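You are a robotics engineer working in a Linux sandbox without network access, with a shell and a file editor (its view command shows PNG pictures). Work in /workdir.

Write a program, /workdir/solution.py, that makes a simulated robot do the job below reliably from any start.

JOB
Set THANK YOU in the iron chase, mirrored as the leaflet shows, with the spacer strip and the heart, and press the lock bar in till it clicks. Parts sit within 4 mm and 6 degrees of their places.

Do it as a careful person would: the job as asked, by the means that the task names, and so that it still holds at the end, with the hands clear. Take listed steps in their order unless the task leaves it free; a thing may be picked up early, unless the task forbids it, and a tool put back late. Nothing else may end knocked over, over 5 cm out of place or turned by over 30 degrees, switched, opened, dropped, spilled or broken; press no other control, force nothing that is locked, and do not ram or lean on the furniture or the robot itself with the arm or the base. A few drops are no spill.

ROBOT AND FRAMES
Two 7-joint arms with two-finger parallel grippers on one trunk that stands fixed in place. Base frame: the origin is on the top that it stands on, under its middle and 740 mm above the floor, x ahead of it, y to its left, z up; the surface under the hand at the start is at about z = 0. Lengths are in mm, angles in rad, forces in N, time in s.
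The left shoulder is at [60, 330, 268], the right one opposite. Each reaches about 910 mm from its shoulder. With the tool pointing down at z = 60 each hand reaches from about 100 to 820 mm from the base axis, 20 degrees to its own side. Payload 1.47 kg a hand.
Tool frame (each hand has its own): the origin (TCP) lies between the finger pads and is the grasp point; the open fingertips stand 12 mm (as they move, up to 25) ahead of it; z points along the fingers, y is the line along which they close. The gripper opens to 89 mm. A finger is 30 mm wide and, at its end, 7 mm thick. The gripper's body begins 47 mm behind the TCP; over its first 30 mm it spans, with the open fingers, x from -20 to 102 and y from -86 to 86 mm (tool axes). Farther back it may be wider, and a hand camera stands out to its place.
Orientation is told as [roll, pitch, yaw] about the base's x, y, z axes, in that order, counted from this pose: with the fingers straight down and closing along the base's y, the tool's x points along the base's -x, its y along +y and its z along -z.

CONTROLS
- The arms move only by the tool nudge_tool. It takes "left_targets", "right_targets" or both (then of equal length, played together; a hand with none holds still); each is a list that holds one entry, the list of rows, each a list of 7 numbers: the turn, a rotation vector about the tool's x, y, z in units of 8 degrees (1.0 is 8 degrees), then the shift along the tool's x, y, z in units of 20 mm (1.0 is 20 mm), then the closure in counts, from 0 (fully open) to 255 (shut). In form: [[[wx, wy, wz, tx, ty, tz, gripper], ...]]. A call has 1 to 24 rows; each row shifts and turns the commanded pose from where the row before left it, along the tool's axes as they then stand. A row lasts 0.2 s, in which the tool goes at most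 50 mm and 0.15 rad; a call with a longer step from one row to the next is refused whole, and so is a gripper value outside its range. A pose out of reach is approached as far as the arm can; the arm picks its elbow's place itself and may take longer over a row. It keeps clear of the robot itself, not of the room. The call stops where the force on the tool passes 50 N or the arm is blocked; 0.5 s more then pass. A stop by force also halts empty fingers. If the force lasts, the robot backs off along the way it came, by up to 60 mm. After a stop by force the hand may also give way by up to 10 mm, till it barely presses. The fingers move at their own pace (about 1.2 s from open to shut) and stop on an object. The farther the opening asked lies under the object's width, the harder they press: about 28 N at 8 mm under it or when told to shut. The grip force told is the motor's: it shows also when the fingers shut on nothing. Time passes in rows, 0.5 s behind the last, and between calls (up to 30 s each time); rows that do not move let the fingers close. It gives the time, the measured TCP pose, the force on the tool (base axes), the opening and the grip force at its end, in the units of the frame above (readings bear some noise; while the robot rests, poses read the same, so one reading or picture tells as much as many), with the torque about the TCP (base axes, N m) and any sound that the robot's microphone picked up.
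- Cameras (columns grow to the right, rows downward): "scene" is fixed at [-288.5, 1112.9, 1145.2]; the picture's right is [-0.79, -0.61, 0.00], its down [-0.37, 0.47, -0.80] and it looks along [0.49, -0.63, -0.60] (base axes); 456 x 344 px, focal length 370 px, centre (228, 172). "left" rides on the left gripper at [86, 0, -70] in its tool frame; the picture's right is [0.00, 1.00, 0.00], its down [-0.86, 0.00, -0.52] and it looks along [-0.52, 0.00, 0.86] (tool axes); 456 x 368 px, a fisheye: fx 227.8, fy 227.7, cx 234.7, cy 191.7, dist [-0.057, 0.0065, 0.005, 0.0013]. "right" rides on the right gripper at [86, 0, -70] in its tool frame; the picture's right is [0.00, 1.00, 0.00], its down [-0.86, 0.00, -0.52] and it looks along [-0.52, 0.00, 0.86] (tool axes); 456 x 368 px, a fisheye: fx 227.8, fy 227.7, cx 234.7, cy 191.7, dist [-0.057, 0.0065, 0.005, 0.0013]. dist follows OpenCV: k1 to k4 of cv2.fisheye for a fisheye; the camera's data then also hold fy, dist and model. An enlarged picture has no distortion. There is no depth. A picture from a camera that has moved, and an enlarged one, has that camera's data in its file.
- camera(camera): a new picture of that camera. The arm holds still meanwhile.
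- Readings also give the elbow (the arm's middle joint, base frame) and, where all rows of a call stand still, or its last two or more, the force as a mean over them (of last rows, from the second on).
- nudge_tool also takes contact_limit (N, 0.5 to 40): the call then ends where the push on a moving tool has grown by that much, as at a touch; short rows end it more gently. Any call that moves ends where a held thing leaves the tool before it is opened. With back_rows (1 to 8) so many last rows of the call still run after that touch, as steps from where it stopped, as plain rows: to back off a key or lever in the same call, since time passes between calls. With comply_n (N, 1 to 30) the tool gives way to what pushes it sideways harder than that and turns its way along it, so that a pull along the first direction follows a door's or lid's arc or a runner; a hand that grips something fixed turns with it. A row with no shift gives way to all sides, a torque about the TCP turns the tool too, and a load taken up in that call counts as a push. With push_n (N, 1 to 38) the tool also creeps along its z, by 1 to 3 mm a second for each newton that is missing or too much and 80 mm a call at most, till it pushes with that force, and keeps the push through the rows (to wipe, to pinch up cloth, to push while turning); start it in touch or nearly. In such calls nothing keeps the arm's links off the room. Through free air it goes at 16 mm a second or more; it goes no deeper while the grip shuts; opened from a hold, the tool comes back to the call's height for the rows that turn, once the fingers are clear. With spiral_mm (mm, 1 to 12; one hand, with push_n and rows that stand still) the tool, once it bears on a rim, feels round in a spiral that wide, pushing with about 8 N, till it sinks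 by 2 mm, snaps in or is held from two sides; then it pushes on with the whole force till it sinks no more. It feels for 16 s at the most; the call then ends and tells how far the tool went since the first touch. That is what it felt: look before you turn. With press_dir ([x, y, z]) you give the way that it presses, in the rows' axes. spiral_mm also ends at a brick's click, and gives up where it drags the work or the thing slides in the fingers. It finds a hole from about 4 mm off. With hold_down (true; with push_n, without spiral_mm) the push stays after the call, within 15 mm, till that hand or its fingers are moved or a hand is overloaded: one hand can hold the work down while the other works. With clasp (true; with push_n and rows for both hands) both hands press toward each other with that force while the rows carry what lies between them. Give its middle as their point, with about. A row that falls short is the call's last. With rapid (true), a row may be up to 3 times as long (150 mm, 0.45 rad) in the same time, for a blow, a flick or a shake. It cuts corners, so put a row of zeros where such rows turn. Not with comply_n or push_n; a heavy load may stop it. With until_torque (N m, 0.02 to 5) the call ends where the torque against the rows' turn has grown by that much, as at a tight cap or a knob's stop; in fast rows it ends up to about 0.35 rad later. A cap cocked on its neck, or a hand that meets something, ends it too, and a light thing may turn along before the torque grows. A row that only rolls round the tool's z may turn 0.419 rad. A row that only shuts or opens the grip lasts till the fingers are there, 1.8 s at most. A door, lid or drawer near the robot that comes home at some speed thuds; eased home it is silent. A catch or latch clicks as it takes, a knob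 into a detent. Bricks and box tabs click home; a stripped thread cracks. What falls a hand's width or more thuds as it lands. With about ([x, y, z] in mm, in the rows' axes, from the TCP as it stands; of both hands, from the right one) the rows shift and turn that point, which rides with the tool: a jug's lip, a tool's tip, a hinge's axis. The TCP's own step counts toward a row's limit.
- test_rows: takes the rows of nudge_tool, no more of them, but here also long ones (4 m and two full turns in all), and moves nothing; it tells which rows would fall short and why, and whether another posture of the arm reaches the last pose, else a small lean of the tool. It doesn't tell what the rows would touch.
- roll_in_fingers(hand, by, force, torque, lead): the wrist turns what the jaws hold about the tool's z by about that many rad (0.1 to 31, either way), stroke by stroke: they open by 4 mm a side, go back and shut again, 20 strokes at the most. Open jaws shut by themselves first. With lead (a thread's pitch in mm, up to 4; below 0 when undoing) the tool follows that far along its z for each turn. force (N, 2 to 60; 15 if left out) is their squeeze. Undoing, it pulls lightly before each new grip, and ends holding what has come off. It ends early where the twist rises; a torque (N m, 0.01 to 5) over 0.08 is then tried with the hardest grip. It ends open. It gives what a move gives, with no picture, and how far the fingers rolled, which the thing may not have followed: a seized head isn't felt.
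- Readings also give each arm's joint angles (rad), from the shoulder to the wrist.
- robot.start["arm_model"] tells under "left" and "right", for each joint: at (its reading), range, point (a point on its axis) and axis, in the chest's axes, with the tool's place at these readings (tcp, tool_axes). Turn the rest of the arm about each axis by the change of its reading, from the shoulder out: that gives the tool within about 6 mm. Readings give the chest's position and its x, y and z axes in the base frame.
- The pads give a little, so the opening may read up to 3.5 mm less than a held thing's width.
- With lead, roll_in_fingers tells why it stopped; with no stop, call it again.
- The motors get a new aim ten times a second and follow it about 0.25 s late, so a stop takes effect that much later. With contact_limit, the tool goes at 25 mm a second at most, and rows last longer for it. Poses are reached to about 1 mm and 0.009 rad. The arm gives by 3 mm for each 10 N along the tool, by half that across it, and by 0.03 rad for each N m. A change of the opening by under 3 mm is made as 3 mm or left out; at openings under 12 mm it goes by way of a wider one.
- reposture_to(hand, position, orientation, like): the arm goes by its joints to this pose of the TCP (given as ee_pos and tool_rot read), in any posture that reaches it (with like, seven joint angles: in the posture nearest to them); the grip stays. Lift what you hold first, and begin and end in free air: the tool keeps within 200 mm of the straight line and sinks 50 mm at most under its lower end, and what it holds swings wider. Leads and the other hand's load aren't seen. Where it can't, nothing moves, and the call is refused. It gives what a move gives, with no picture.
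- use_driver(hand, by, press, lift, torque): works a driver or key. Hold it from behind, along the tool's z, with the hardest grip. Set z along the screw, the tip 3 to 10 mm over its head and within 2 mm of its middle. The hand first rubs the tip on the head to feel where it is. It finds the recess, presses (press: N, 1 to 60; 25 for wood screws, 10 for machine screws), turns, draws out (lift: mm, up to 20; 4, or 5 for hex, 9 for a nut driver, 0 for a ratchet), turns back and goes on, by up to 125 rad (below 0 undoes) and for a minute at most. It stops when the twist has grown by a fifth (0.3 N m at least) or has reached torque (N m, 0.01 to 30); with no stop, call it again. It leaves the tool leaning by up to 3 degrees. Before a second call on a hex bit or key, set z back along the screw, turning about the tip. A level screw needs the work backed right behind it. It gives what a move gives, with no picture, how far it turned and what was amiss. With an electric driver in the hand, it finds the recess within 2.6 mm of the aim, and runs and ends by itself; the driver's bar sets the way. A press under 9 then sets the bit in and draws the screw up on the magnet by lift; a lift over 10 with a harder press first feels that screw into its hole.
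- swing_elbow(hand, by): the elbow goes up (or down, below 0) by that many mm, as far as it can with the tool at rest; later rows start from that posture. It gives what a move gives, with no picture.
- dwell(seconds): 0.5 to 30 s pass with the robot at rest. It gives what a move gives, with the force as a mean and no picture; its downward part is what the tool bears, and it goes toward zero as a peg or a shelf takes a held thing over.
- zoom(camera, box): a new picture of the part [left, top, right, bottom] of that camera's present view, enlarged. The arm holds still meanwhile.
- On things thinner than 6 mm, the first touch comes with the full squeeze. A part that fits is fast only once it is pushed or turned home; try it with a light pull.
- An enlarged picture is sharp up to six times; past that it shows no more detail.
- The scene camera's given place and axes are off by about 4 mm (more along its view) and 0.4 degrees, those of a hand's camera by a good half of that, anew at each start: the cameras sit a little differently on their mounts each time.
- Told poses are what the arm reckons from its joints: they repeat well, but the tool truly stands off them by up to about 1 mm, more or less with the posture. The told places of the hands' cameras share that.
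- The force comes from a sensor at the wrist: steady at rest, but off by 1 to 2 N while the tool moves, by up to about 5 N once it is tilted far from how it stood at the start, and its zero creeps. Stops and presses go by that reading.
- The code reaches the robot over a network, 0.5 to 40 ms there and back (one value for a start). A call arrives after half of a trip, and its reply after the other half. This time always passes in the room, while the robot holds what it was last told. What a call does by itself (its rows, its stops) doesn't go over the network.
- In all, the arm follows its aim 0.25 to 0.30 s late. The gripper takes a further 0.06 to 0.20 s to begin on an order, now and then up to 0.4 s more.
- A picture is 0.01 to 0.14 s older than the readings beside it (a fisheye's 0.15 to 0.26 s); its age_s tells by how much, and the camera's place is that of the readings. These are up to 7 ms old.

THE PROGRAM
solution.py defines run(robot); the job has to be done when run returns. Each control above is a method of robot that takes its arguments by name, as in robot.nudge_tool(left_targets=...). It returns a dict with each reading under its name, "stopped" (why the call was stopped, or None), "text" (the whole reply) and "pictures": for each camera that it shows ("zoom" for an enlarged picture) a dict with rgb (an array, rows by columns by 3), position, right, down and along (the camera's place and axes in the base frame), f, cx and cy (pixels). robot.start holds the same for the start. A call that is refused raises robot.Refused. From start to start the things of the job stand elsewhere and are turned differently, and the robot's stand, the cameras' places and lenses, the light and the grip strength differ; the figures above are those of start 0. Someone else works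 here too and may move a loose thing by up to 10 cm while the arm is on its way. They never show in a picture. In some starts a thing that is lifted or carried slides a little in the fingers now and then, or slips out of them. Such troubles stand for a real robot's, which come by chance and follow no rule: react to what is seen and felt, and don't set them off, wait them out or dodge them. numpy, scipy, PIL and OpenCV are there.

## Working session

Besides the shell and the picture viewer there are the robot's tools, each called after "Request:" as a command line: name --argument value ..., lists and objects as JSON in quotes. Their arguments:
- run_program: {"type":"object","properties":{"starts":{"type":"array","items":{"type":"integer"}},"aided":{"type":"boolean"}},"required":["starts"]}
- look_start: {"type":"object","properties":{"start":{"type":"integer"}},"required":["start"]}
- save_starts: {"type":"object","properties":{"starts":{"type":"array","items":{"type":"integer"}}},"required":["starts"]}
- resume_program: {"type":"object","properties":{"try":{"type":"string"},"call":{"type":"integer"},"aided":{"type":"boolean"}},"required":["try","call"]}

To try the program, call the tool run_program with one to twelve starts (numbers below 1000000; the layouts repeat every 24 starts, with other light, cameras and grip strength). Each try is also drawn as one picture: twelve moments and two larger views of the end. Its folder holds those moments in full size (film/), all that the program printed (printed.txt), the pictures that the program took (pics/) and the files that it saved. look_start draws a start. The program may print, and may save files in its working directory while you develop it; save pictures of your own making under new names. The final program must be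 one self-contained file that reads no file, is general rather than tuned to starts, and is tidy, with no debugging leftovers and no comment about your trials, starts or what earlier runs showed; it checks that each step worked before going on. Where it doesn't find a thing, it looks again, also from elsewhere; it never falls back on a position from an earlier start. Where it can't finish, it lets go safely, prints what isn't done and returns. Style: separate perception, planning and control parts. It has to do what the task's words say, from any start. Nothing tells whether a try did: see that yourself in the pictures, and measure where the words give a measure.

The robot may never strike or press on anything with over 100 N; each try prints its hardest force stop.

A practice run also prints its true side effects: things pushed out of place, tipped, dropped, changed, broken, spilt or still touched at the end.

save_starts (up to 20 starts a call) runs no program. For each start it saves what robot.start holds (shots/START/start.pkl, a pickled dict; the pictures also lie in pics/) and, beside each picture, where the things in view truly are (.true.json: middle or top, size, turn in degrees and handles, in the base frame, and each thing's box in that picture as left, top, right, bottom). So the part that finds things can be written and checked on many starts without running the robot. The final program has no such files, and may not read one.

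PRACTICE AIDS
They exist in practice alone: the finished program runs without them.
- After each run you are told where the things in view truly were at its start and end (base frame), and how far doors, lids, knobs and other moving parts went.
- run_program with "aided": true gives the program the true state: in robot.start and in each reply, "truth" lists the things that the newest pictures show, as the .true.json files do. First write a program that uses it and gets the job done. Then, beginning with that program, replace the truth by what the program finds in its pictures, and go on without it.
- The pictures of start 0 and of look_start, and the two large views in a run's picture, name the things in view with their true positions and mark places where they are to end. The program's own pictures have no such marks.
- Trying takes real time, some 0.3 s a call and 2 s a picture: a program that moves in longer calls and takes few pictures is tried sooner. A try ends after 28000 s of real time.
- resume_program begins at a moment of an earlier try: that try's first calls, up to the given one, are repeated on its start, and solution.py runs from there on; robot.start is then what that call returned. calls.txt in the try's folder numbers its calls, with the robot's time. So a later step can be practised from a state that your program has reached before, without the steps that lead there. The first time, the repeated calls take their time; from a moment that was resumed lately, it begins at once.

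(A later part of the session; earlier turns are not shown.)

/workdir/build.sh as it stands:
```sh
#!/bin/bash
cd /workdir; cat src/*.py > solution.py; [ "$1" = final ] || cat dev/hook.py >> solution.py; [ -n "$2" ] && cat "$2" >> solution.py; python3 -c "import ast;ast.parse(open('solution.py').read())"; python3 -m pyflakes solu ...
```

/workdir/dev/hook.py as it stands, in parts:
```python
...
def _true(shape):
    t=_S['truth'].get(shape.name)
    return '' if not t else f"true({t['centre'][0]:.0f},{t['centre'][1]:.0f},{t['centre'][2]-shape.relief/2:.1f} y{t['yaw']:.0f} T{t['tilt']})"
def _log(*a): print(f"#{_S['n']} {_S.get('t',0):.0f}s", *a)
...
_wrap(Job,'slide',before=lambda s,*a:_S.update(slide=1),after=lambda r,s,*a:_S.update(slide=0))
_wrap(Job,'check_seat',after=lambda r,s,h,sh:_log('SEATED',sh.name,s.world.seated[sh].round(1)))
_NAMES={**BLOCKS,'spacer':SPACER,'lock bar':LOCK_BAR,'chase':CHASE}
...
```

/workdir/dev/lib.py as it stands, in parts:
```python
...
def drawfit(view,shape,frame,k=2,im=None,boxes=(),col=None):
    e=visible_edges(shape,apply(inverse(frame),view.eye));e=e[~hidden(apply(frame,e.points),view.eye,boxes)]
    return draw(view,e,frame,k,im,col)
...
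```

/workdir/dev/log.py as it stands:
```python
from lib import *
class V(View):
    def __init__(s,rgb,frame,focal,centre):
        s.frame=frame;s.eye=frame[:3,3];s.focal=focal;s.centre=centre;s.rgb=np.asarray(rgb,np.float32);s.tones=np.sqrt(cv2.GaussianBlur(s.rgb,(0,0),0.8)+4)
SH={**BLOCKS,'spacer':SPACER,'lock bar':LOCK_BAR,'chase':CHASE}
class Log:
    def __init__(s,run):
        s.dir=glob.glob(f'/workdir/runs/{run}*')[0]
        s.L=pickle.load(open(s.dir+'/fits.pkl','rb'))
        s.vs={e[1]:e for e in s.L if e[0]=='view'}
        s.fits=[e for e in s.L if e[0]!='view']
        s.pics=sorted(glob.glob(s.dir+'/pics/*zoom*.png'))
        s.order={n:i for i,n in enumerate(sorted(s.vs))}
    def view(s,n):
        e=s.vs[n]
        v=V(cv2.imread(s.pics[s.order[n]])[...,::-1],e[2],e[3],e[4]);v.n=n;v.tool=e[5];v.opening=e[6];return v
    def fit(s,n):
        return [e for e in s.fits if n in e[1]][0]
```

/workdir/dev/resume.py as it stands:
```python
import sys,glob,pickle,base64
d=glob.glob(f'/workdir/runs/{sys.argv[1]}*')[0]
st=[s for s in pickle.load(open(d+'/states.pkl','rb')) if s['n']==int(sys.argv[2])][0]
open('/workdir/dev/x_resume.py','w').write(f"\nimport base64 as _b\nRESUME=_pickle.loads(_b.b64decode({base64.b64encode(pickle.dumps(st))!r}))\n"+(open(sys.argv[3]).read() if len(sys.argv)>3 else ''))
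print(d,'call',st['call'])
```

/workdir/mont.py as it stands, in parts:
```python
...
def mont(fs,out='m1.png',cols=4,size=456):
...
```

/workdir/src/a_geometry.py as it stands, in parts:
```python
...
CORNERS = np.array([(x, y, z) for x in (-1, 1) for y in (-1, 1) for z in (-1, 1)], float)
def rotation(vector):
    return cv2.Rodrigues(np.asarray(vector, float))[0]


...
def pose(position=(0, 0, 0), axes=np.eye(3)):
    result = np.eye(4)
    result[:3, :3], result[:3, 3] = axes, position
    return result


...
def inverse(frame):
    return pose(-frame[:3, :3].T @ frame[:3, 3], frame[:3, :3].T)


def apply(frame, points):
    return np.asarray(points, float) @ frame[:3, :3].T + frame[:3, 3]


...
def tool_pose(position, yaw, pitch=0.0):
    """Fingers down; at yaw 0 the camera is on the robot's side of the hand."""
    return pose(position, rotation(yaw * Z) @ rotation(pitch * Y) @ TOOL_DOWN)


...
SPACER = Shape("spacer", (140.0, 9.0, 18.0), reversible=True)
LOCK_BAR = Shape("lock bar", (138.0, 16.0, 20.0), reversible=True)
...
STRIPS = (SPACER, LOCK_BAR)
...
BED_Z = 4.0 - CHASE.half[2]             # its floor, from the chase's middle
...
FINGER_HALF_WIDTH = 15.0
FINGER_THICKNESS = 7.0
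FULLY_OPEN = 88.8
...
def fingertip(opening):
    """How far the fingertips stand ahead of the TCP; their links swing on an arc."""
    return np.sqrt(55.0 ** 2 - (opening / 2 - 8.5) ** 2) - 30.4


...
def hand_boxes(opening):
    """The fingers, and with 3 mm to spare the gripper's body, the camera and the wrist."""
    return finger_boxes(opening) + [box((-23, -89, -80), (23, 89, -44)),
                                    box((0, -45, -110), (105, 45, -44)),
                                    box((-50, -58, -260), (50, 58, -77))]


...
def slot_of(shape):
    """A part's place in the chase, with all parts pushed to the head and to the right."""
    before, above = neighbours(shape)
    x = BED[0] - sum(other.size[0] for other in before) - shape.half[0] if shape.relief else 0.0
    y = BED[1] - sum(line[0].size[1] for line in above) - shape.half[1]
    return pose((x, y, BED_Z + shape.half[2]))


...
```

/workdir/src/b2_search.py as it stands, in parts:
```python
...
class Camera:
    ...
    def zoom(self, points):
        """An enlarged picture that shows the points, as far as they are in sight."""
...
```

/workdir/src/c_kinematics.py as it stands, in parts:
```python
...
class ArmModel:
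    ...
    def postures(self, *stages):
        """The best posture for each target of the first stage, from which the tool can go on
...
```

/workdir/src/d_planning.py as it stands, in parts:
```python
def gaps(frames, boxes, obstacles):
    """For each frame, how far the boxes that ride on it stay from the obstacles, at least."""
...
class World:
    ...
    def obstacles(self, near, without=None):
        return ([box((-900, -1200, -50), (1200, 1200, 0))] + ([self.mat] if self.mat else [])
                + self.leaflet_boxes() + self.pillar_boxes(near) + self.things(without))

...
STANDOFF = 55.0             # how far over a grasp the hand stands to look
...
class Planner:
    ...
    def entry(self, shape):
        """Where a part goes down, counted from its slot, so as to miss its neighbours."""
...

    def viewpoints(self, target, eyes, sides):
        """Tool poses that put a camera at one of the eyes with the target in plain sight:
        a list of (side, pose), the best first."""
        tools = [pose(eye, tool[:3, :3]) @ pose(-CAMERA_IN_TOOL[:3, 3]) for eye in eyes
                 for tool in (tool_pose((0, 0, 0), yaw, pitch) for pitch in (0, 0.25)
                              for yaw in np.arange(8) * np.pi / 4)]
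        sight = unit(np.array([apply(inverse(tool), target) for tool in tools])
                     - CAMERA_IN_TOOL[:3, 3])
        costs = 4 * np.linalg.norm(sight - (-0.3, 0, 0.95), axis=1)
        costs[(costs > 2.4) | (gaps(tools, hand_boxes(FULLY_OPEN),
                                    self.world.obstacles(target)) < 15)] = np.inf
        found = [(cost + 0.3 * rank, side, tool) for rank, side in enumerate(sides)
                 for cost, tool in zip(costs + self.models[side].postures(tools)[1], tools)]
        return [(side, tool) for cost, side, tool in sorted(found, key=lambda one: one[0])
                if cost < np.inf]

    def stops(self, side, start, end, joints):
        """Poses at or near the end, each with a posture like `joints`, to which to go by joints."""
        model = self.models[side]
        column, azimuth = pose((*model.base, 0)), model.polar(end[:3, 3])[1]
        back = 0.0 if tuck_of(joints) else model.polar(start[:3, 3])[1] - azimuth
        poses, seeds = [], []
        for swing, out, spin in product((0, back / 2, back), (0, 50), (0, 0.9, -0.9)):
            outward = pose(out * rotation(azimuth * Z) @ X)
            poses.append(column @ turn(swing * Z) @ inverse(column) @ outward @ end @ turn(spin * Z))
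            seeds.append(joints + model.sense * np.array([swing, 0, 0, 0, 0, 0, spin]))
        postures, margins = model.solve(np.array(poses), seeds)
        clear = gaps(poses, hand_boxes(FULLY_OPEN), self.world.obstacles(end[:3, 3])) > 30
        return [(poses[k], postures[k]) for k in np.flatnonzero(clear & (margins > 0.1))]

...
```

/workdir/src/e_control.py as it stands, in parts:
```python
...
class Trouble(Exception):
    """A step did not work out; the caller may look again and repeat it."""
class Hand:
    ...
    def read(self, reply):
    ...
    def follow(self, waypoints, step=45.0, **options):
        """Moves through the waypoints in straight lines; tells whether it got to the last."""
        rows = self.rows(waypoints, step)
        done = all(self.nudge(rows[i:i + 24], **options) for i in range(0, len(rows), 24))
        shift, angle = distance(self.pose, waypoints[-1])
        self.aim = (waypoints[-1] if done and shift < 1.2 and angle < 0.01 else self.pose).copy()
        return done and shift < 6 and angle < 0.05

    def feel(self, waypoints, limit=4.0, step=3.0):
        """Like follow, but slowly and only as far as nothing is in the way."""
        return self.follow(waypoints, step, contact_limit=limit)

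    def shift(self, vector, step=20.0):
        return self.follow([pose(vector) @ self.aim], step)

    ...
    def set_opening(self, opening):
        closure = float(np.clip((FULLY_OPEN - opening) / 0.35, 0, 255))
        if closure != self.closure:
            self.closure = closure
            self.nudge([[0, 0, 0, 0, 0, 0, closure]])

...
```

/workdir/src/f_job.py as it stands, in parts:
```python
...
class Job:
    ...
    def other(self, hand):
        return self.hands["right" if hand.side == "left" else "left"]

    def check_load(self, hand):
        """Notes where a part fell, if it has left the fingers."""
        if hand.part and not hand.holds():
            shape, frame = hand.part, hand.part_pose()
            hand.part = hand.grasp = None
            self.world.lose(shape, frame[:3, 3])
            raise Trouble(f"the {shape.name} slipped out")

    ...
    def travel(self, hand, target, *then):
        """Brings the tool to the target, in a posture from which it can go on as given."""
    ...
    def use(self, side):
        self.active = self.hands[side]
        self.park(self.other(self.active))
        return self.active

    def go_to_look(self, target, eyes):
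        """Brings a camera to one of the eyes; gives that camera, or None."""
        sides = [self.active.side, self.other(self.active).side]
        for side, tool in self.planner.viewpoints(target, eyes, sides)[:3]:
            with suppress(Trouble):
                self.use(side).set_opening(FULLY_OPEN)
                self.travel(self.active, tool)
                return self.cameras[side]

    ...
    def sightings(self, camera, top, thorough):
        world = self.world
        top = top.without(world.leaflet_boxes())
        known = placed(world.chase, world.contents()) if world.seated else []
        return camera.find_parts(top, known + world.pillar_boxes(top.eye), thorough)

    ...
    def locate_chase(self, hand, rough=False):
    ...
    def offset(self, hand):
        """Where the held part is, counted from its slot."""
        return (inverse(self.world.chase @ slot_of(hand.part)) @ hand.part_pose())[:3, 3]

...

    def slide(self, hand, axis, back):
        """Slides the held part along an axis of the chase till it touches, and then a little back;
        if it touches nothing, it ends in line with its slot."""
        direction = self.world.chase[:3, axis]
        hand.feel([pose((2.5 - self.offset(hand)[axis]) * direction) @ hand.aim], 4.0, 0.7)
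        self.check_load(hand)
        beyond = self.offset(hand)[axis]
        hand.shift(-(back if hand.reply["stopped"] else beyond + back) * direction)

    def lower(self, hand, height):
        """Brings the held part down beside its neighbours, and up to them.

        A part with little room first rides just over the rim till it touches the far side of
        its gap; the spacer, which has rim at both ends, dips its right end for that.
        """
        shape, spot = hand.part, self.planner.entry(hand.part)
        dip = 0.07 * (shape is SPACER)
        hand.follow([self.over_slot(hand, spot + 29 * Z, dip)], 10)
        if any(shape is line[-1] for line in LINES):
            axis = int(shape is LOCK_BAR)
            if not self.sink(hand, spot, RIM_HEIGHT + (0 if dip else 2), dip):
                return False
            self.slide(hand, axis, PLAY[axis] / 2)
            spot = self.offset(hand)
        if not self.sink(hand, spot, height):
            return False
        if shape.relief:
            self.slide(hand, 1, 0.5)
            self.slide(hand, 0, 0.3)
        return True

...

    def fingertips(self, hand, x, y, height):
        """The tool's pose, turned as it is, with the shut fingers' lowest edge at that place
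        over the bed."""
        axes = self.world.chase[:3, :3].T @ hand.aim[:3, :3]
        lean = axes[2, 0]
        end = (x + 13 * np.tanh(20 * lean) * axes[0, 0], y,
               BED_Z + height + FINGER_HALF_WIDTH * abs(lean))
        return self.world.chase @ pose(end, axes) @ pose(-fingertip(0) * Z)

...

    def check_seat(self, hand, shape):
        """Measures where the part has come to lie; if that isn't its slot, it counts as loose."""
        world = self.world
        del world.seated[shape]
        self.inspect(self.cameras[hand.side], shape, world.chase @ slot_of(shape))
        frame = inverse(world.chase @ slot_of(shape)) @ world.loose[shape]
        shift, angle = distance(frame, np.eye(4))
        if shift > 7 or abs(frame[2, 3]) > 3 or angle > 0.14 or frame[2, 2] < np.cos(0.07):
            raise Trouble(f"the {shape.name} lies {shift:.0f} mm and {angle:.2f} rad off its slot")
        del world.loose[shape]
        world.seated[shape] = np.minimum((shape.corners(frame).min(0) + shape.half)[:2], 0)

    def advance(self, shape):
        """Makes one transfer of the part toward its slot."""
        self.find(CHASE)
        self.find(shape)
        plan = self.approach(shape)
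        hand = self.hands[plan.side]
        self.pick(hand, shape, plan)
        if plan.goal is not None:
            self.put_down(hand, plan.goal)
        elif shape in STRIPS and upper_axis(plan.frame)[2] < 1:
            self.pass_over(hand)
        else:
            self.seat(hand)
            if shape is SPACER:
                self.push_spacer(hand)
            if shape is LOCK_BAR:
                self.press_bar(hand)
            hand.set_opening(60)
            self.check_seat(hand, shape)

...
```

```bash
cd /workdir && grep -v "mount\|STATE" runs/013_start0/printed.txt | head -80 | cut -c1-170
```

```text
#23 36s world [535. 133. 552.] chase (293.8,152.5,23.1 y-90.0 T3.8) missing [] off []
#26 42s chase 0.77 489 (294.4,150.2,16.6 y-89.9 T0.1) true(295,150,18.0 y-90 T0) [2.34 0.20 -6.52 r[-3.7 -0.3  0.1]]
#32 58s measure T True 0.95 (492.7,335.9,16.8 y-112.5 T0.5) true(494,337,18.4 y-112 T0) vs guess [1.68 2.14 -0.96 r[-1.7 -0.8  0.2]]
#32 58s PICK T left cost 0.0 open 56.0 tuck 0 grasp [ 2.   0.  25.2] [-1.  0.  0.] goal False
#38 68s held T 0.91 [0.71 0.36 -0.10 r[-0.  -0.3 -0.1]] w42.0
#40 68s chase 0.77 577 (295.0,148.9,16.2 y-90.2 T0.1) true(295,150,18.0 y-90 T0) [1.24 0.58 -0.47 r[ 0.   0.1 -0.3]]
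#42 72s  sink True to 4.3 False (array([-4.5, -2. ,  4.6]), array([ 0.,  0., -0.]))
#43 74s  slide touch True (array([-4.6, -0.4,  4.1]), array([-1., -0.,  0.]))
#45 77s  slide touch True (array([-4.3, -1.1,  4.2]), array([0., 0., 0.]))
#46 77s release T [-4.33 -1.05 4.16 r[ 0.1 -0.2  0.2]] F [0.  0.2 0.1]
#50 81s measure T True 0.92 (327.7,94.3,21.1 y-90.6 T0.9) true(328,96,22.4 y-90 T0) vs guess [-3.12 -1.19 0.44 r[-0.4 -0.8 -0.4]]
#50 81s SEATED T [-3.4 -1.4]
#54 90s measure H True 0.90 (349.1,-3.6,17.0 y77.7 T0.4) true(349,-5,18.4 y-102 T0) vs guess [-2.20 -2.05 -4.33 r[ 1.6  0.1 -0.9]]
#54 90s PICK H left cost 0.0 open 56.0 tuck 0 grasp [-5.   0.  25.2] [-1.  0.  0.] goal False
#61 104s held H 0.93 [0.54 0.08 -0.42 r[-0.1  0.9  0.1]] w42.0
#63 104s chase 0.74 431 (294.5,148.6,16.6 y-90.4 T0.1) true(295,150,18.0 y-90 T0) [0.30 -0.54 0.41 r[ 0.   0.  -0.1]]
#65 108s  sink True to 3.8 False (array([-6.4, -2.4,  3.7]), array([-0.,  0.,  0.]))
#66 110s  slide touch True (array([-6.6, -0.2,  3.8]), array([-1.,  0.,  0.]))
#68 115s  slide touch True (array([ 0.2, -0.5,  3.7]), array([0., 1., 0.]))
#69 115s release H [0.18 -0.48 3.74 r[-0.1  0.4  0.2]] F [-0.2  0.4  0.1]
#73 120s measure H True 0.88 (327.9,118.4,21.0 y-90.0 T0.3) true(329,120,22.4 y90 T0) vs guess [-0.18 -0.49 -0.10 r[-0.1 -0.4  0.4]]
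#73 120s SEATED H [-0.4 -0.6]
#76 125s measure A True 0.88 (193.5,472.4,14.1 y-158.1 T13.8) true(195,473,14.3 y-158 T14) vs guess [1.08 2.15 -2.11 r[ 0.1 -1.3  0.2]]
#76 125s PICK A left cost 0.1 open 56.0 tuck 0 grasp [-4.1  0.  24.9] [-0.85  0.   -0.52] goal False
#82 135s held A 0.80 [-0.91 0.21 0.67 r[-0.1 -2.2 -0.1]] w42.0
#84 135s chase 0.79 583 (294.9,148.2,16.7 y-90.3 T0.1) true(295,150,18.0 y-90 T0) [0.47 0.41 0.09 r[-0.1  0.   0.1]]
#86 140s  sink True to 9.3 False (array([-5.6, -2.2,  9.1]), array([ 0.,  0., -0.]))
#87 141s  slide touch True (array([-5.8, -0.4,  8.9]), array([-0.,  0.,  0.]))
#89 145s  slide touch True (array([-0.6, -0.8,  9. ]), array([0., 1., 0.]))
#90 146s release A [-0.58 -0.82 8.89 r[ 0.  -0.1  0.4]] F [0.5 1.2 0.2]
#94 149s measure A True 0.92 (327.5,148.1,21.3 y-87.3 T0.4) true(328,150,22.4 y-87 T0) vs guess [-1.30 -1.48 0.12 r[ 0.2 -0.3  3. ]]
#94 149s SEATED A [-2.4 -2.3]
#97 155s measure N True 0.90 (134.9,35.7,8.9 y7.5 T1.2) true(137,35,10.3 y-172 T0) vs guess [-1.42 -0.31 -1.00 r[ 0.  -0.4 -0.1]]
#97 155s PICK N left cost 0.0 open 56.0 tuck 0 grasp [-5.   0.  25.2] [1. 0. 0.] goal False
#103 166s held N 0.94 [1.25 0.43 0.77 r[-0.4 -0.4 -0.2]] w42.0
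#105 166s chase 0.78 426 (295.2,151.4,16.5 y-90.1 T0.2) true(295,150,18.0 y-90 T0) [-3.25 0.29 -0.21 r[0.  0.1 0.2]]
#107 170s  sink True to 4.8 False (array([-6.6, -2.6,  4.9]), array([-0., -0., -0.]))
#108 172s  slide touch True (array([-6.7, -0.3,  4.7]), array([-1.,  0.,  0.]))
#110 176s  slide touch True (array([-0.3, -1.1,  4.7]), array([0., 1., 0.]))
#111 177s release N [-0.28 -1.21 4.73 r[-0.2  0.3 -0.1]] F [0.1 1.1 0.1]
#115 181s measure N True 0.84 (328.5,180.0,21.5 y-90.3 T1.8) true(328,179,22.4 y90 T0) vs guess [-0.35 -0.86 0.42 r[-1.2  1.3 -0.2]]
#115 181s SEATED N [-0.7 -1.1]
#118 186s measure K True 0.95 (219.4,561.9,17.7 y134.1 T0.7) true(221,561,18.4 y134 T0) vs guess [-2.47 -0.81 1.24 r[-0.3 -0.4  0.1]]
#118 186s PICK K left cost 0.1 open 56.0 tuck 0 grasp [-5.   0.  25.2] [-1.  0.  0.] goal False
#124 198s held K 0.89 [0.32 0.37 -0.64 r[ 0.  -0.5 -0.1]] w42.0
#126 198s chase 0.87 306 (294.7,149.0,16.6 y-90.1 T0.2) true(295,150,18.0 y-90 T0) [2.42 -0.49 0.11 r[-0.   0.1  0. ]]
#128 201s  sink True to 17.0 False (array([-4.6, -2.5, 17.2]), array([-0., -0., -0.]))
#129 204s  slide touch False (array([ 0.6, -3.1, 17. ]), array([0., 3., 1.]))
#131 207s  sink True to 3.3 False (array([-0.2, -2.3,  3.1]), array([0., 0., 1.]))
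#132 209s  slide touch True (array([-0.6, -0.3,  3.2]), array([-1., -0.,  0.]))
#134 211s  slide touch True (array([ 0.5, -1. ,  3.3]), array([0., 2., 0.]))
#135 212s release K [0.52 -1.02 3.31 r[0.1 0.1 0.1]] F [0.1 1.5 0.4]
#139 216s measure K True 0.95 (327.3,204.8,21.2 y-89.7 T0.4) true(328,206,22.4 y-90 T0) vs guess [-0.06 -1.61 -0.14 r[-0.  -0.6  0.4]]
#139 216s SEATED K [-0.3 -1.7]
#146 234s measure spacer False 0.61 (205.3,306.6,22.5 y157.8 T11.9) true(207,305,17.0 y158 T7) vs guess [-1.92 -0.10 5.03 r[-7.1  2.3  0.1]]
Again: the spacer is not where it was.
#154 242s world [535. 133. 552.] chase (294.7,149.0,16.6 y-90.1 T0.2) missing [] off []
#159 252s measure spacer True 0.99 (206.7,305.3,16.4 y157.8 T6.7) true(207,305,17.0 y158 T7) vs guess [2.18 -0.10 -2.59 r[-2.8 -4.   0. ]]
#159 252s PICK spacer right cost 0.0 open 23.0 tuck 0 grasp [-12.    0.   22.5] [-1.  0.  0.] goal False
#167 264s held spacer 0.81 [-0.53 0.25 -3.62 r[-0.2 13.1 -0.7]] w8.8
#169 264s chase 0.78 397 (296.4,148.6,17.1 y-90.0 T0.2) true(295,150,18.0 y-90 T0) [0.34 1.76 0.54 r[ 0.1 -0.1  0.1]]
#171 268s  sink True to 15.0 False (array([ -3.8, -19.1,  15.1]), array([-0.,  0., -0.]))
#172 270s  slide touch False (array([  1.7, -18.5,  15.4]), array([-1.,  2., -0.]))
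#174 272s  sink False to 0.3 True (array([ -0.3, -18.9,  10.6]), array([-0., -1.,  1.]))
#178 274s held spacer 0.77 [-0.72 0.20 0.54 r[-0.3  0.2  0.2]] w8.8
#180 274s chase 0.77 472 (296.5,148.8,17.3 y-90.0 T0.3) true(295,150,18.0 y-90 T0) [-0.19 0.08 0.17 r[ 0.1 -0.  -0. ]]
#182 278s  sink True to 15.0 False (array([ -3.5, -18.3,  14.9]), array([-0.,  0.,  0.]))
#183 281s  slide touch False (array([  1.3, -18.3,  15.9]), array([0., 3., 1.]))
#185 284s  sink True to 0.3 False (array([  0.6, -18.5,   0.7]), array([-0.,  1., -0.]))
#185 284s release spacer [0.59 -18.52 0.70 r[-0.3 -0.2 -0. ]] F [-0.1  0.7 -0.1]
#196 297s measure spacer False 0.60 (311.1,146.9,18.1 y-89.7 T2.3) true(299,149,17.0 y-90 T90) vs guess [1.89 5.96 -2.77 r[1.7 1.2 0.2]]
Again: the spacer is not where it was.
#202 303s world [535. 133. 552.] chase (296.5,148.8,17.3 y-90.0 T0.3) missing ['spacer'] off []
#244 344s world [535. 133. 552.] chase (296.5,148.8,17.3 y-90.0 T0.3) missing ['spacer'] off []
Again: the spacer is nowhere to be seen.
#250 354s world [535. 133. 552.] chase (296.5,148.8,17.3 y-90.0 T0.3) missing ['spacer'] off []
#293 394s world [535. 133. 552.] chase (296.5,148.8,17.3 y-90.0 T0.3) missing ['spacer'] off [('lock bar', '(396.2,445.3,17.1 y89.8 T90.1)', 'true(399,413,16.0 y90 T90)')
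Again: the spacer is nowhere to be seen.
#299 403s world [535. 133. 552.] chase (296.5,148.8,17.3 y-90.0 T0.3) missing ['spacer'] off [('lock bar', '(396.2,445.3,17.1 y89.8 T90.1)', 'true(399,413,16.0 y90 T90)')
#342 443s world [535. 133. 552.] chase (296.5,148.8,17.3 y-90.0 T0.3) missing ['spacer'] off [('lock bar', '(395.3,385.5,16.6 y89.5 T89.9)', 'true(399,413,16.0 y90 T90)')
```

```bash
cd /workdir/dev && python3 -c "
from log import *
l=Log('013_start0')
ims=[]
for n in (146,167,196):
    k,ns,name,F,sc,g,bx=l.fit(n)
    for m in ns: ims.append(drawfit(l.view(m),SH[name],F,2,boxes=bx))
mont(ims,'/workdir/m1.png',3,560)
"; grep STATE ../runs/013_start0/printed.txt | head -9
```

```text
#23 36s STATE T
#50 81s STATE H
#73 120s STATE A
#94 149s STATE N
#115 181s STATE K
#139 216s STATE spacer
#146 234s STATE spacer
#196 297s STATE spacer
#244 344s STATE spacer
```

View /workdir/m1.png

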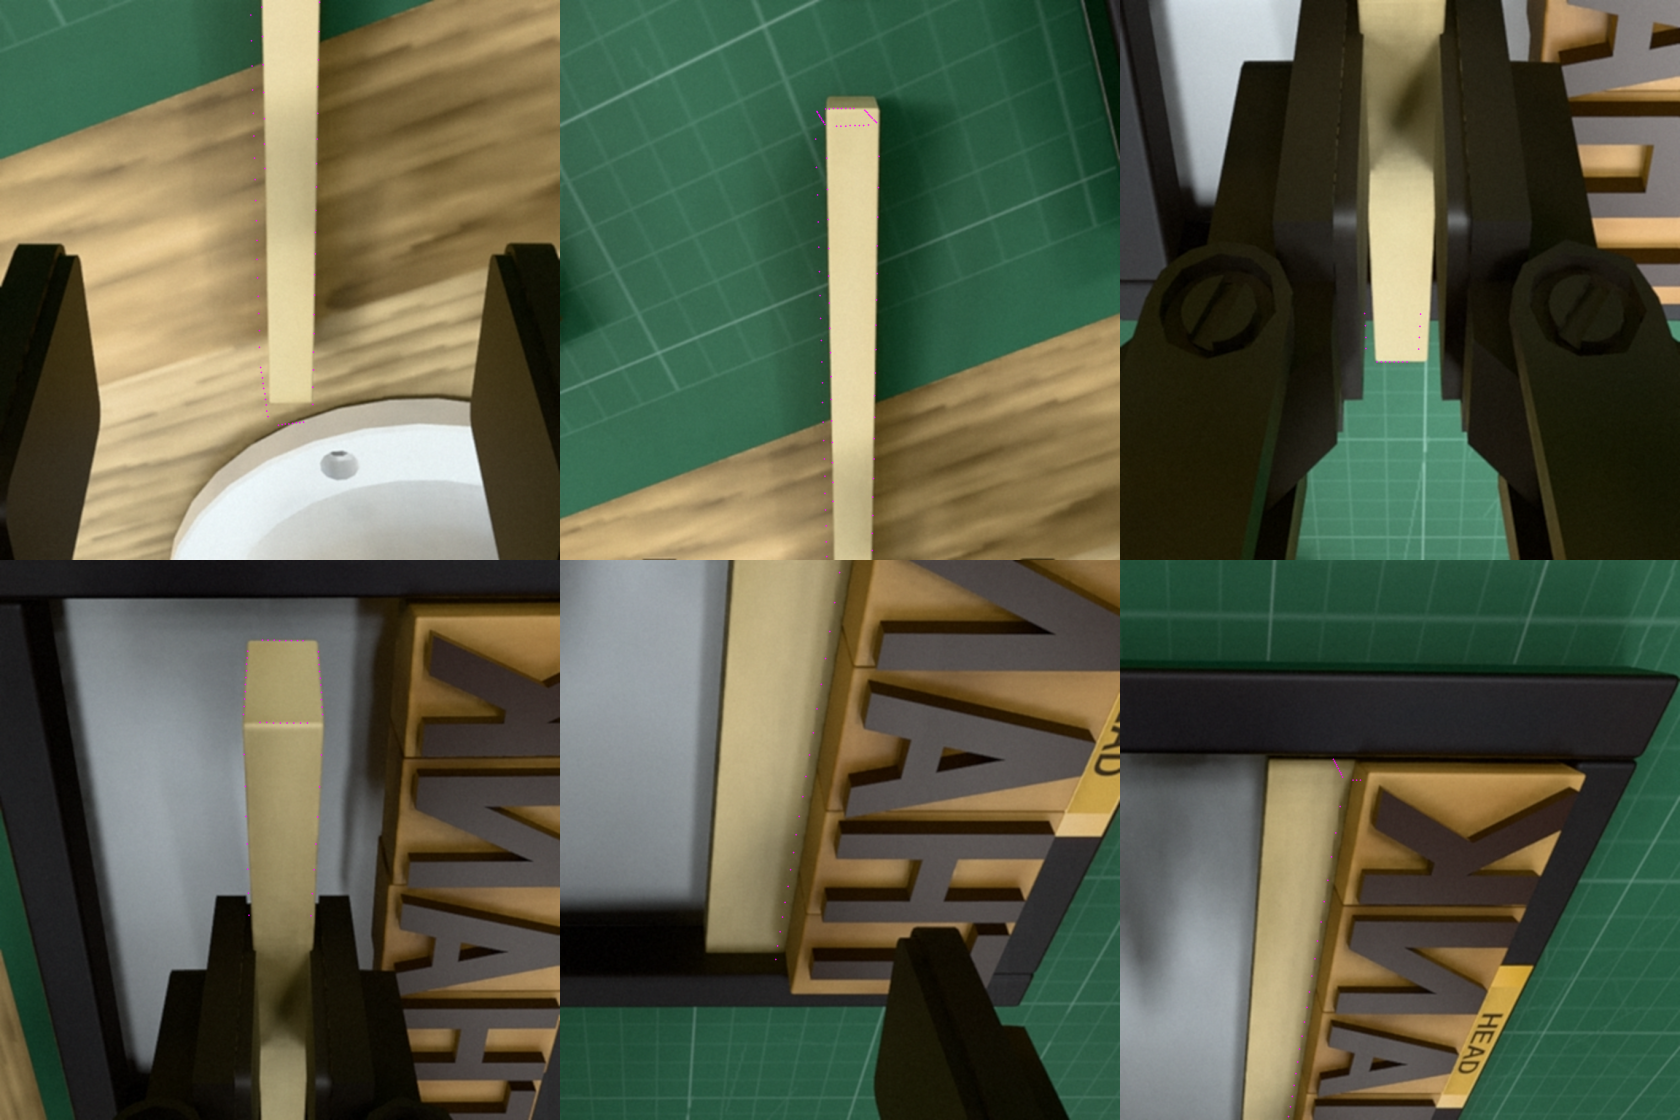

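```bash
cd /workdir && cat > dev/x_push.py <<'EOF'

def _tr(job,hand,tag):
    job.cameras[hand.side].zoom(apply(job.world.chase,CORNERS*(30,40,10)))
    o=hand.robot.zoom(camera='scene',box=[200,120,290,200]) if 0 else None
    _log(tag,_true(SPACER),(inverse(job.world.chase)@hand.pose@pose(fingertip(0)*Z))[:3,3].round(1)-[0,0,BED_Z],hand.force.round(1),hand.opening)
def push_spacer(self,hand):
    end = slot_of(SPACER)[1, 3] - SPACER.half[1] - FINGER_THICKNESS
    start = end + self.planner.entry(SPACER)[1] - 8
    _tr(self,hand,'released')
    hand.set_opening(0)
    hand.follow([self.fingertips(hand, 0, start, 30)], 15)
    hand.feel([self.fingertips(hand, 0, start, 5)], 5.0, 4.0)
    _tr(self,hand,'down')
    hand.feel([self.fingertips(hand, 0, start, -4)], 3.0, 1.0)
    _tr(self,hand,'floor')
    hand.shift(1.2*Z)
    for k in range(9):
        hand.feel([pose(3.2*self.world.chase[:3,1])@hand.aim],4.0,1.6)
        _tr(self,hand,'push')
    hand.shift(-4 * self.world.chase[:3, 1])
    hand.shift(50 * self.world.chase[:3, 2], 12)
    _tr(self,hand,'up')
    raise SystemExit
Job.push_spacer=push_spacer
EOF
python3 - <<'EOF'
p='/workdir/src/f_job.py';s=open(p).read()
a=s.index("    def slide(");b=s.index("    def lower(")
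s=s[:a]+'''    def slide(self, hand, axis, back):
        """Slides the held part along an axis of the chase till it touches, and then a little back."""
        direction = self.world.chase[:3, axis]
        hand.feel([pose((4.5 - self.offset(hand)[axis]) * direction) @ hand.aim], 4.0, 0.7)
        self.check_load(hand)
        hand.shift(-back * direction)

'''+s[b:]
open(p,'w').write(s)
EOF
python3 dev/resume.py 013 146 dev/x_push.py && ./build.sh dev dev/x_resume.py
```

```text
/workdir/runs/013_start0 call 146
2078 solution.py
```

Request:
resume_program --try "013_start0" --call 146 --aided true

```text
start 0: the program ran to its end; ended at 296 s after 59 calls; force stops 0; side effects: none; picture: runs/014_start0/film.png
truly, at the start (base frame, mm): iron chase middle [295.0, 150.0, 18.0], turned -90.0 degrees; letter t block middle [494.0, 337.0, 20.0], turned -112.0 degrees; letter h block middle [349.0, -5.0, 20.0], turned -102.0 degrees; letter a block middle [195.0, 473.0, 16.0], turned -158.0 degrees; letter n block middle [137.0, 35.0, 12.0], turned -172.0 degrees; letter k block middle [221.0, 561.0, 20.0], turned 134.0 degrees; letter y block middle [339.0, 359.0, 20.0], turned -84.0 degrees; letter o block middle [416.0, 303.0, 20.0], turned -75.0 degrees; letter u block middle [238.0, -94.0, 20.0], turned -6.0 degrees; heart block middle [357.0, -91.0, 20.0], turned -75.0 degrees; spacer strip middle [207.0, 305.0, 17.0], turned 158.0 degrees; lock bar middle [399.0, 413.0, 16.0], turned 89.0 degrees; letter l block middle [360.0, 510.0, 20.0], turned -100.0 degrees; green work mat middle [360.0, 150.0, 4.0], turned -90.0 degrees; letter e block middle [275.0, 370.0, 20.0], turned -86.0 degrees; wood type leaflet middle [634.0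, 340.0, 133.0], turned -90.0 degrees
truly, at the end (base frame, mm): iron chase middle [295.0, 150.0, 18.0], turned -90.0 degrees; letter t block middle [329.0, 92.0, 24.0], turned -90.0 degrees; letter h block middle [329.0, 120.0, 24.0], turned 90.0 degrees; letter a block middle [329.0, 149.0, 24.0], turned -90.0 degrees; letter n block middle [329.0, 179.0, 24.0], turned 90.0 degrees; letter k block middle [329.0, 207.0, 24.0], turned -90.0 degrees; letter y block middle [339.0, 359.0, 20.0], turned -84.0 degrees; letter o block middle [416.0, 303.0, 20.0], turned -75.0 degrees; letter u block middle [238.0, -94.0, 20.0], turned -6.0 degrees; heart block middle [357.0, -91.0, 20.0], turned -75.0 degrees; spacer strip middle [299.0, 149.0, 17.0], turned -90.0 degrees; lock bar middle [399.0, 413.0, 16.0], turned 90.0 degrees; green work mat middle [360.0, 150.0, 4.0], turned -90.0 degrees; letter e block middle [275.0, 370.0, 20.0], turned -86.0 degrees; letter l block middle [360.0, 510.0, 20.0], turned -100.0 degrees; wood type leaflet middle [634.0, 340.0, 133.0], turned -90.0 degrees
#146 0s STATE spacer
#154 242s world [535. 133. 552.] chase (294.7,149.0,16.6 y-90.1 T0.2) missing [] off []
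#159 252s measure spacer True 0.99 (206.5,305.1,15.6 y157.7 T6.4) true(207,305,17.0 y158 T7) vs guess [2.93 0.42 -3.20 r[-2.5 -3.9 -0.1]]
#159 252s PICK spacer right cost 0.0 open 23.0 tuck 0 grasp [-12.    0.   22.5] [-1.  0.  0.] goal False
#167 263s held spacer 0.84 [-0.74 0.38 -2.58 r[-0.1 12.9 -0.8]] w8.8
#169 263s chase 0.79 402 (296.4,148.5,16.9 y-90.0 T0.2) true(295,150,18.0 y-90 T0) [0.45 1.75 0.37 r[ 0.1 -0.1  0.1]]
#171 267s  sink True to 15.0 False (array([ -3. , -17.7,  14.2]), array([-0., -0.,  0.]))
#172 270s  slide touch True (array([  1.5, -17.6,  15.1]), array([-0.,  1.,  0.]))
#174 273s  sink True to 0.3 False (array([  0.7, -18.3,   1.1]), array([-0., -0.,  0.]))
#174 273s release spacer [0.66 -18.32 1.06 r[-0.1 -0.3 -0. ]] F [-0.4 -0.2  0. ]
#177 276s released true(287,149,21.0 y-89 T0) [-11.   -9.4  43.9] [-0.2 -0.2  0. ] 16.0
#181 280s down true(287,149,21.0 y-89 T0) [ 13.5 -29.7   9. ] [-0.3 -0.1  0.2] 0.0
#183 282s floor true(287,149,21.0 y-89 T0) [ 13.5 -29.5   4.6] [-0.5 -0.2  1. ] 0.0
#186 284s push true(287,149,21.0 y-89 T2) [ 13.  -26.3   5.5] [-0.5 -0.1  0.2] 0.0
#188 285s push true(290,149,21.0 y-89 T9) [ 13.8 -23.2   5.2] [-0.4 -0.1  0.3] 0.0
#190 286s push true(296,149,17.0 y-90 T90) [ 13.3 -20.    5.2] [-0.4 -0.2 -0.1] 0.0
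#192 287s push true(296,149,17.0 y-90 T90) [ 13.8 -16.9   5.1] [-0.2 -0.2  0.2] 0.0
#194 288s push true(298,149,17.0 y-90 T90) [ 13.5 -13.4   5.2] [-0.3  0.   0.1] 0.0
#196 289s push true(299,149,17.0 y-90 T90) [ 13.2 -12.    5.3] [-2.8  0.1  0.7] 0.0
#198 291s push true(299,149,17.0 y-90 T90) [ 13.1 -12.    5.3] [-2.  -0.3  0.2] 0.0
#200 292s push true(299,149,17.0 y-90 T90) [ 13.2 -12.2   5.3] [-2.1 -0.5  0.5] 0.0
#202 293s push true(299,149,17.0 y-90 T90) [ 13.4 -11.9   5.3] [-2.  -0.2  0.8] 0.0
#205 296s up true(299,149,17.0 y-90 T90) [ 12.2 -16.8  55.7] [-0.4 -0.2  0. ] 0.0
#205 296s real 278 cpu 4
```

```bash
cd /workdir && cat > dev/ed.py <<'EOF'
def sub(p,a,b,new):
    p='/workdir/'+p;s=open(p).read(); assert s.count(a)==1,(p,a,s.count(a)); i=s.index(a); j=s.index(b,i+1) if b else len(s)
    open(p,'w').write(s[:i]+new+s[j:])
def rep(p,a,b):
    p='/workdir/'+p;s=open(p).read(); assert s.count(a)==1,(p,a,s.count(a)); open(p,'w').write(s.replace(a,b))
A,B1,B2,C,D,E,F=['src/'+n+'.py' for n in('a_geometry','b1_fitting','b2_search','c_kinematics','d_planning','e_control','f_job')];H='dev/hook.py'
EOF
cd dev && python3 - <<'EOF'
from ed import *
rep(D,"    def viewpoints(self",'''    def pokes(self, y, height, yaws, sides):
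        """Tool poses that put the shut fingertips at that height over the middle line of the bed,
        turned by one of the yaws against the chase: a list of (side, pose), the best first."""
        leans = (0.0, 0.3, -0.3, 0.55, -0.55)
        tools = np.array([self.world.chase @ pose((0, y, BED_Z + height), rotation(lean * Y))
                          @ tool_pose(fingertip(0) * Z, yaw) for yaw in yaws for lean in leans])
        costs = 5 * np.abs(leans * len(yaws))
        costs[gaps(tools, hand_boxes(0)[6:], self.world.obstacles(tools[0, :3, 3])) < 5] = np.inf
        return self.ranked(sides, costs, tools, pose(STANDOFF * Z) @ tools, tools)

    def ranked(self, sides, costs, tools, *stages):
        """The tool poses as (side, pose) by what they cost with the stages, the cheapest first."""
        found = [(cost + 0.3 * rank, side, tool) for rank, side in enumerate(sides)
                 for cost, tool in zip(costs + self.models[side].postures(*stages)[1], tools)]
        return [(side, tool) for cost, side, tool in sorted(found, key=lambda one: one[0])
                if cost < np.inf]

    def viewpoints(self''')
sub(D,'''        found = [(cost + 0.3 * rank, side, tool) for rank, side in enumerate(sides)
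                 for cost, tool in zip(costs + self.models[side].postures(tools)[1], tools)]''',"    def stops(","        return self.ranked(sides, costs, tools, tools)\n\n")
rep(F,'''        sides = [self.active.side, self.other(self.active).side]
        for side, tool in self.planner.viewpoints(target, eyes, sides)[:3]:''','''        for side, tool in self.planner.viewpoints(target, eyes, self.sides())[:3]:''')
rep(F,"    def check_load(",'''    def sides(self):
        return [self.active.side, self.other(self.active).side]

    def check_load(''')
sub(F,"    def fingertips(","    def check_seat(",'''    def touch_down(self, y, height, yaws):
        """Sets shut fingertips on what lies at about that height on the bed's middle line."""
        for side, tool in self.planner.pokes(y, height, yaws, self.sides())[:3]:
            with suppress(Trouble):
                hand = self.use(side)
                hand.set_opening(0)
                self.travel(hand, pose(45 * Z) @ tool, tool)
                hand.feel([pose(14 * Z) @ tool], 4.0, 5.0)
                hand.feel([pose(-6 * Z) @ tool], 3.0, 1.5)
                return hand
        raise Trouble("the fingertips do not reach into the chase")

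    def push_spacer(self):
        """Pushes the spacer, and with it the first line, up to the head.

        The fingers' flat narrow sides do it just over the floor, where they cannot tip it.
        """
        way = 6 - self.planner.entry(SPACER)[1]
        y = slot_of(SPACER)[1, 3] - SPACER.half[1] - FINGER_HALF_WIDTH - way
        hand = self.touch_down(y, 0.0, (np.pi / 2, -np.pi / 2))
        _, ahead, up = self.world.chase[:3, :3].T
        hand.shift(1.5 * up)
        if hand.feel([pose((way - 4) * ahead) @ hand.aim], 4.0, 2.0):
            hand.feel([pose(9 * ahead) @ hand.aim], 4.0, 0.7)
        hand.shift(-4 * ahead)
        hand.shift(STANDOFF * up, 12)

    def press_bar(self):
        """Presses the lock bar down till it clicks."""
        hand = self.touch_down(slot_of(LOCK_BAR)[1, 3] - 2.0, LOCK_BAR.size[2], (0, np.pi))
        up = self.world.chase[:3, 2]
        for _ in range(16):
            hand.shift(-1.0 * up)
            print(hand.reply["text"][-60:], hand.force, (inverse(self.world.chase) @ hand.pose @ pose(fingertip(0) * Z))[:3, 3] - BED_Z * Z)
            if hand.force[2] > 42 or "click" in hand.reply["text"]:
                break
        hand.shift(STANDOFF * up, 10)

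''')
rep(F,'''                self.push_spacer(hand)
            if shape is LOCK_BAR:
                self.press_bar(hand)
            hand.set_opening(60)
            self.check_seat(hand, shape)''','''                self.push_spacer()
            if shape is LOCK_BAR:
                self.press_bar()
            self.check_seat(shape)''')
rep(F,"    def check_seat(self, hand, shape):","    def check_seat(self, shape):")
rep(F,'''        world = self.world
        del world.seated[shape]
''','''        world, hand = self.world, self.active
        hand.set_opening(FULLY_OPEN)
        if shape in STRIPS:
            self.locate_chase(hand)
        del world.seated[shape]
''')
rep(H,"lambda r,s,h,sh:_log('SEATED'","lambda r,s,sh:_log('SEATED'")
EOF
cd .. && python3 dev/resume.py 013 146 && ./build.sh dev dev/x_resume.py
```

```text
/workdir/runs/013_start0 call 146
2076 solution.py
```

Request:
resume_program --try "013_start0" --call 146 --aided true

```text
start 0: the program ran to its end; ended at 815 s after 442 calls; force stops 0; side effects: none; picture: runs/015_start0/film.png
truly, at the start (base frame, mm): iron chase middle [295.0, 150.0, 18.0], turned -90.0 degrees; letter t block middle [494.0, 337.0, 20.0], turned -112.0 degrees; letter h block middle [349.0, -5.0, 20.0], turned -102.0 degrees; letter a block middle [195.0, 473.0, 16.0], turned -158.0 degrees; letter n block middle [137.0, 35.0, 12.0], turned -172.0 degrees; letter k block middle [221.0, 561.0, 20.0], turned 134.0 degrees; letter y block middle [339.0, 359.0, 20.0], turned -84.0 degrees; letter o block middle [416.0, 303.0, 20.0], turned -75.0 degrees; letter u block middle [238.0, -94.0, 20.0], turned -6.0 degrees; heart block middle [357.0, -91.0, 20.0], turned -75.0 degrees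; spacer strip middle [207.0, 305.0, 17.0], turned 158.0 degrees; lock bar middle [399.0, 413.0, 16.0], turned 89.0 degrees; letter l block middle [360.0, 510.0, 20.0], turned -100.0 degrees; green work mat middle [360.0, 150.0, 4.0], turned -90.0 degrees; letter e block middle [275.0, 370.0, 20.0], turned -86.0 degrees; wood type leaflet middle [634.0, 340.0, 133.0], turned -90.0 degrees
truly, at the end (base frame, mm): iron chase middle [295.0, 150.0, 18.0], turned -90.0 degrees; letter t block middle [329.0, 92.0, 24.0], turned -90.0 degrees; letter h block middle [329.0, 120.0, 24.0], turned 90.0 degrees; letter a block middle [329.0, 149.0, 24.0], turned -90.0 degrees; letter n block middle [329.0, 179.0, 24.0], turned 90.0 degrees; letter k block middle [329.0, 206.0, 24.0], turned -90.0 degrees; letter y block middle [278.0, 93.0, 24.0], turned -90.0 degrees; letter o block middle [275.0, 123.0, 24.0], turned 90.0 degrees; letter u block middle [278.0, 152.0, 24.0], turned -90.0 degrees; heart block middle [278.0, 192.0, 24.0], turned -90.0 degrees; spacer strip middle [304.0, 149.0, 21.0], turned -90.0 degrees; lock bar middle [377.0, 0.0, 19.0], turned 0.0 degrees; letter l block middle [360.0, 510.0, 20.0], turned -100.0 degrees
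[-0.1 -0.1  0.1]]
#452 652s world [535. 133. 552.] chase (296.5,151.2,26.1 y-89.9 T5.2) missing [] off []
#455 658s measure lock bar True 0.84 (378.0,-0.8,21.9 y0.2 T0.6) true(377,0,19.0 y0 T0) vs guess [2.14 -1.21 3.52 r[-3.1  4.6  2.2]]
#460 667s measure lock bar False 0.79 (379.6,-0.5,19.9 y-0.0 T2.4) true(377,0,19.0 y0 T0) vs guess [1.57 0.30 -2.04 r[-1.7  1.9 -0.2]]
Again: the lock bar is not where it was.
#460 667s STATE lock bar
#465 676s chase 0.81 369 (294.4,150.1,17.2 y-89.9 T0.4) true(295,150,18.0 y-90 T0) [1.14 -2.89 -8.68 r[-5.5  0.2  0. ]]
#470 681s world [535. 133. 552.] chase (294.4,150.1,17.2 y-89.9 T0.4) missing ['lock bar'] off []
#473 692s mount left [-0.69 1.70 -1.42 r[-0.   0.1  0. ]]
#482 698s mount left [-0.69 1.70 -1.42 r[-0.   0.1  0. ]]
#499 710s mount right [0.15 0.41 -2.25 r[-0.1 -0.1  0.1]]
#507 715s mount right [0.15 0.41 -2.25 r[-0.1 -0.1  0.1]]
#512 715s world [535. 133. 552.] chase (294.4,150.1,17.2 y-89.9 T0.4) missing [] off []
#515 721s measure lock bar False 0.74 (375.7,0.8,9.2 y-0.0 T9.4) true(377,0,19.0 y0 T0) vs guess [-1.35 -0.78 -9.13 r[-3.6 12.4  1.2]]
Again: the lock bar is not where it was.
#515 721s STATE lock bar
#521 728s world [535. 133. 552.] chase (294.4,150.1,17.2 y-89.9 T0.4) missing [] off [('lock bar', '(420.4,1.2,6.7 y-0.1 T3.2)', 'true(377,0,19.0 y0 T0)')]
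#525 736s measure lock bar False 0.64 (419.7,0.8,6.7 y0.4 T4.8) true(377,0,19.0 y0 T0) vs guess [-0.69 -0.33 0.01 r[1.8 2.9 0.3]]
Again: the lock bar is not where it was.
#525 736s STATE lock bar
#531 743s world [535. 133. 552.] chase (294.4,150.1,17.2 y-89.9 T0.4) missing ['lock bar'] off []
#535 758s mount left [-0.69 1.70 -1.42 r[-0.   0.1  0. ]]
#544 764s mount left [-0.69 1.70 -1.42 r[-0.   0.1  0. ]]
#558 775s mount right [0.15 0.41 -2.25 r[-0.1 -0.1  0.1]]
#566 781s mount right [0.15 0.41 -2.25 r[-0.1 -0.1  0.1]]
#572 781s world [535. 133. 552.] chase (297.3,150.6,30.8 y-89.9 T6.9) missing [] off []
#575 787s measure lock bar True 0.73 (379.2,-0.2,21.6 y0.2 T0.4) true(377,0,19.0 y0 T0) vs guess [2.99 -0.71 3.55 r[-3.   2.7  1.5]]
#580 796s measure lock bar False 0.97 (388.4,0.6,7.0 y-0.1 T2.4) true(377,0,19.0 y0 T0) vs guess [9.10 0.84 -14.67 r[ 0.1 -2.  -0.4]]
Again: the lock bar is not where it was.
#580 796s STATE lock bar
#585 805s chase 0.57 421 (300.0,146.4,27.3 y-90.0 T0.8) true(295,150,18.0 y-90 T0) [4.15 2.18 -3.79 r[-6.1  0.8 -0.2]]
Again: the chase is not where it was.
Not done: the lock bar is not set.
#588 816s real 590 cpu 64
```

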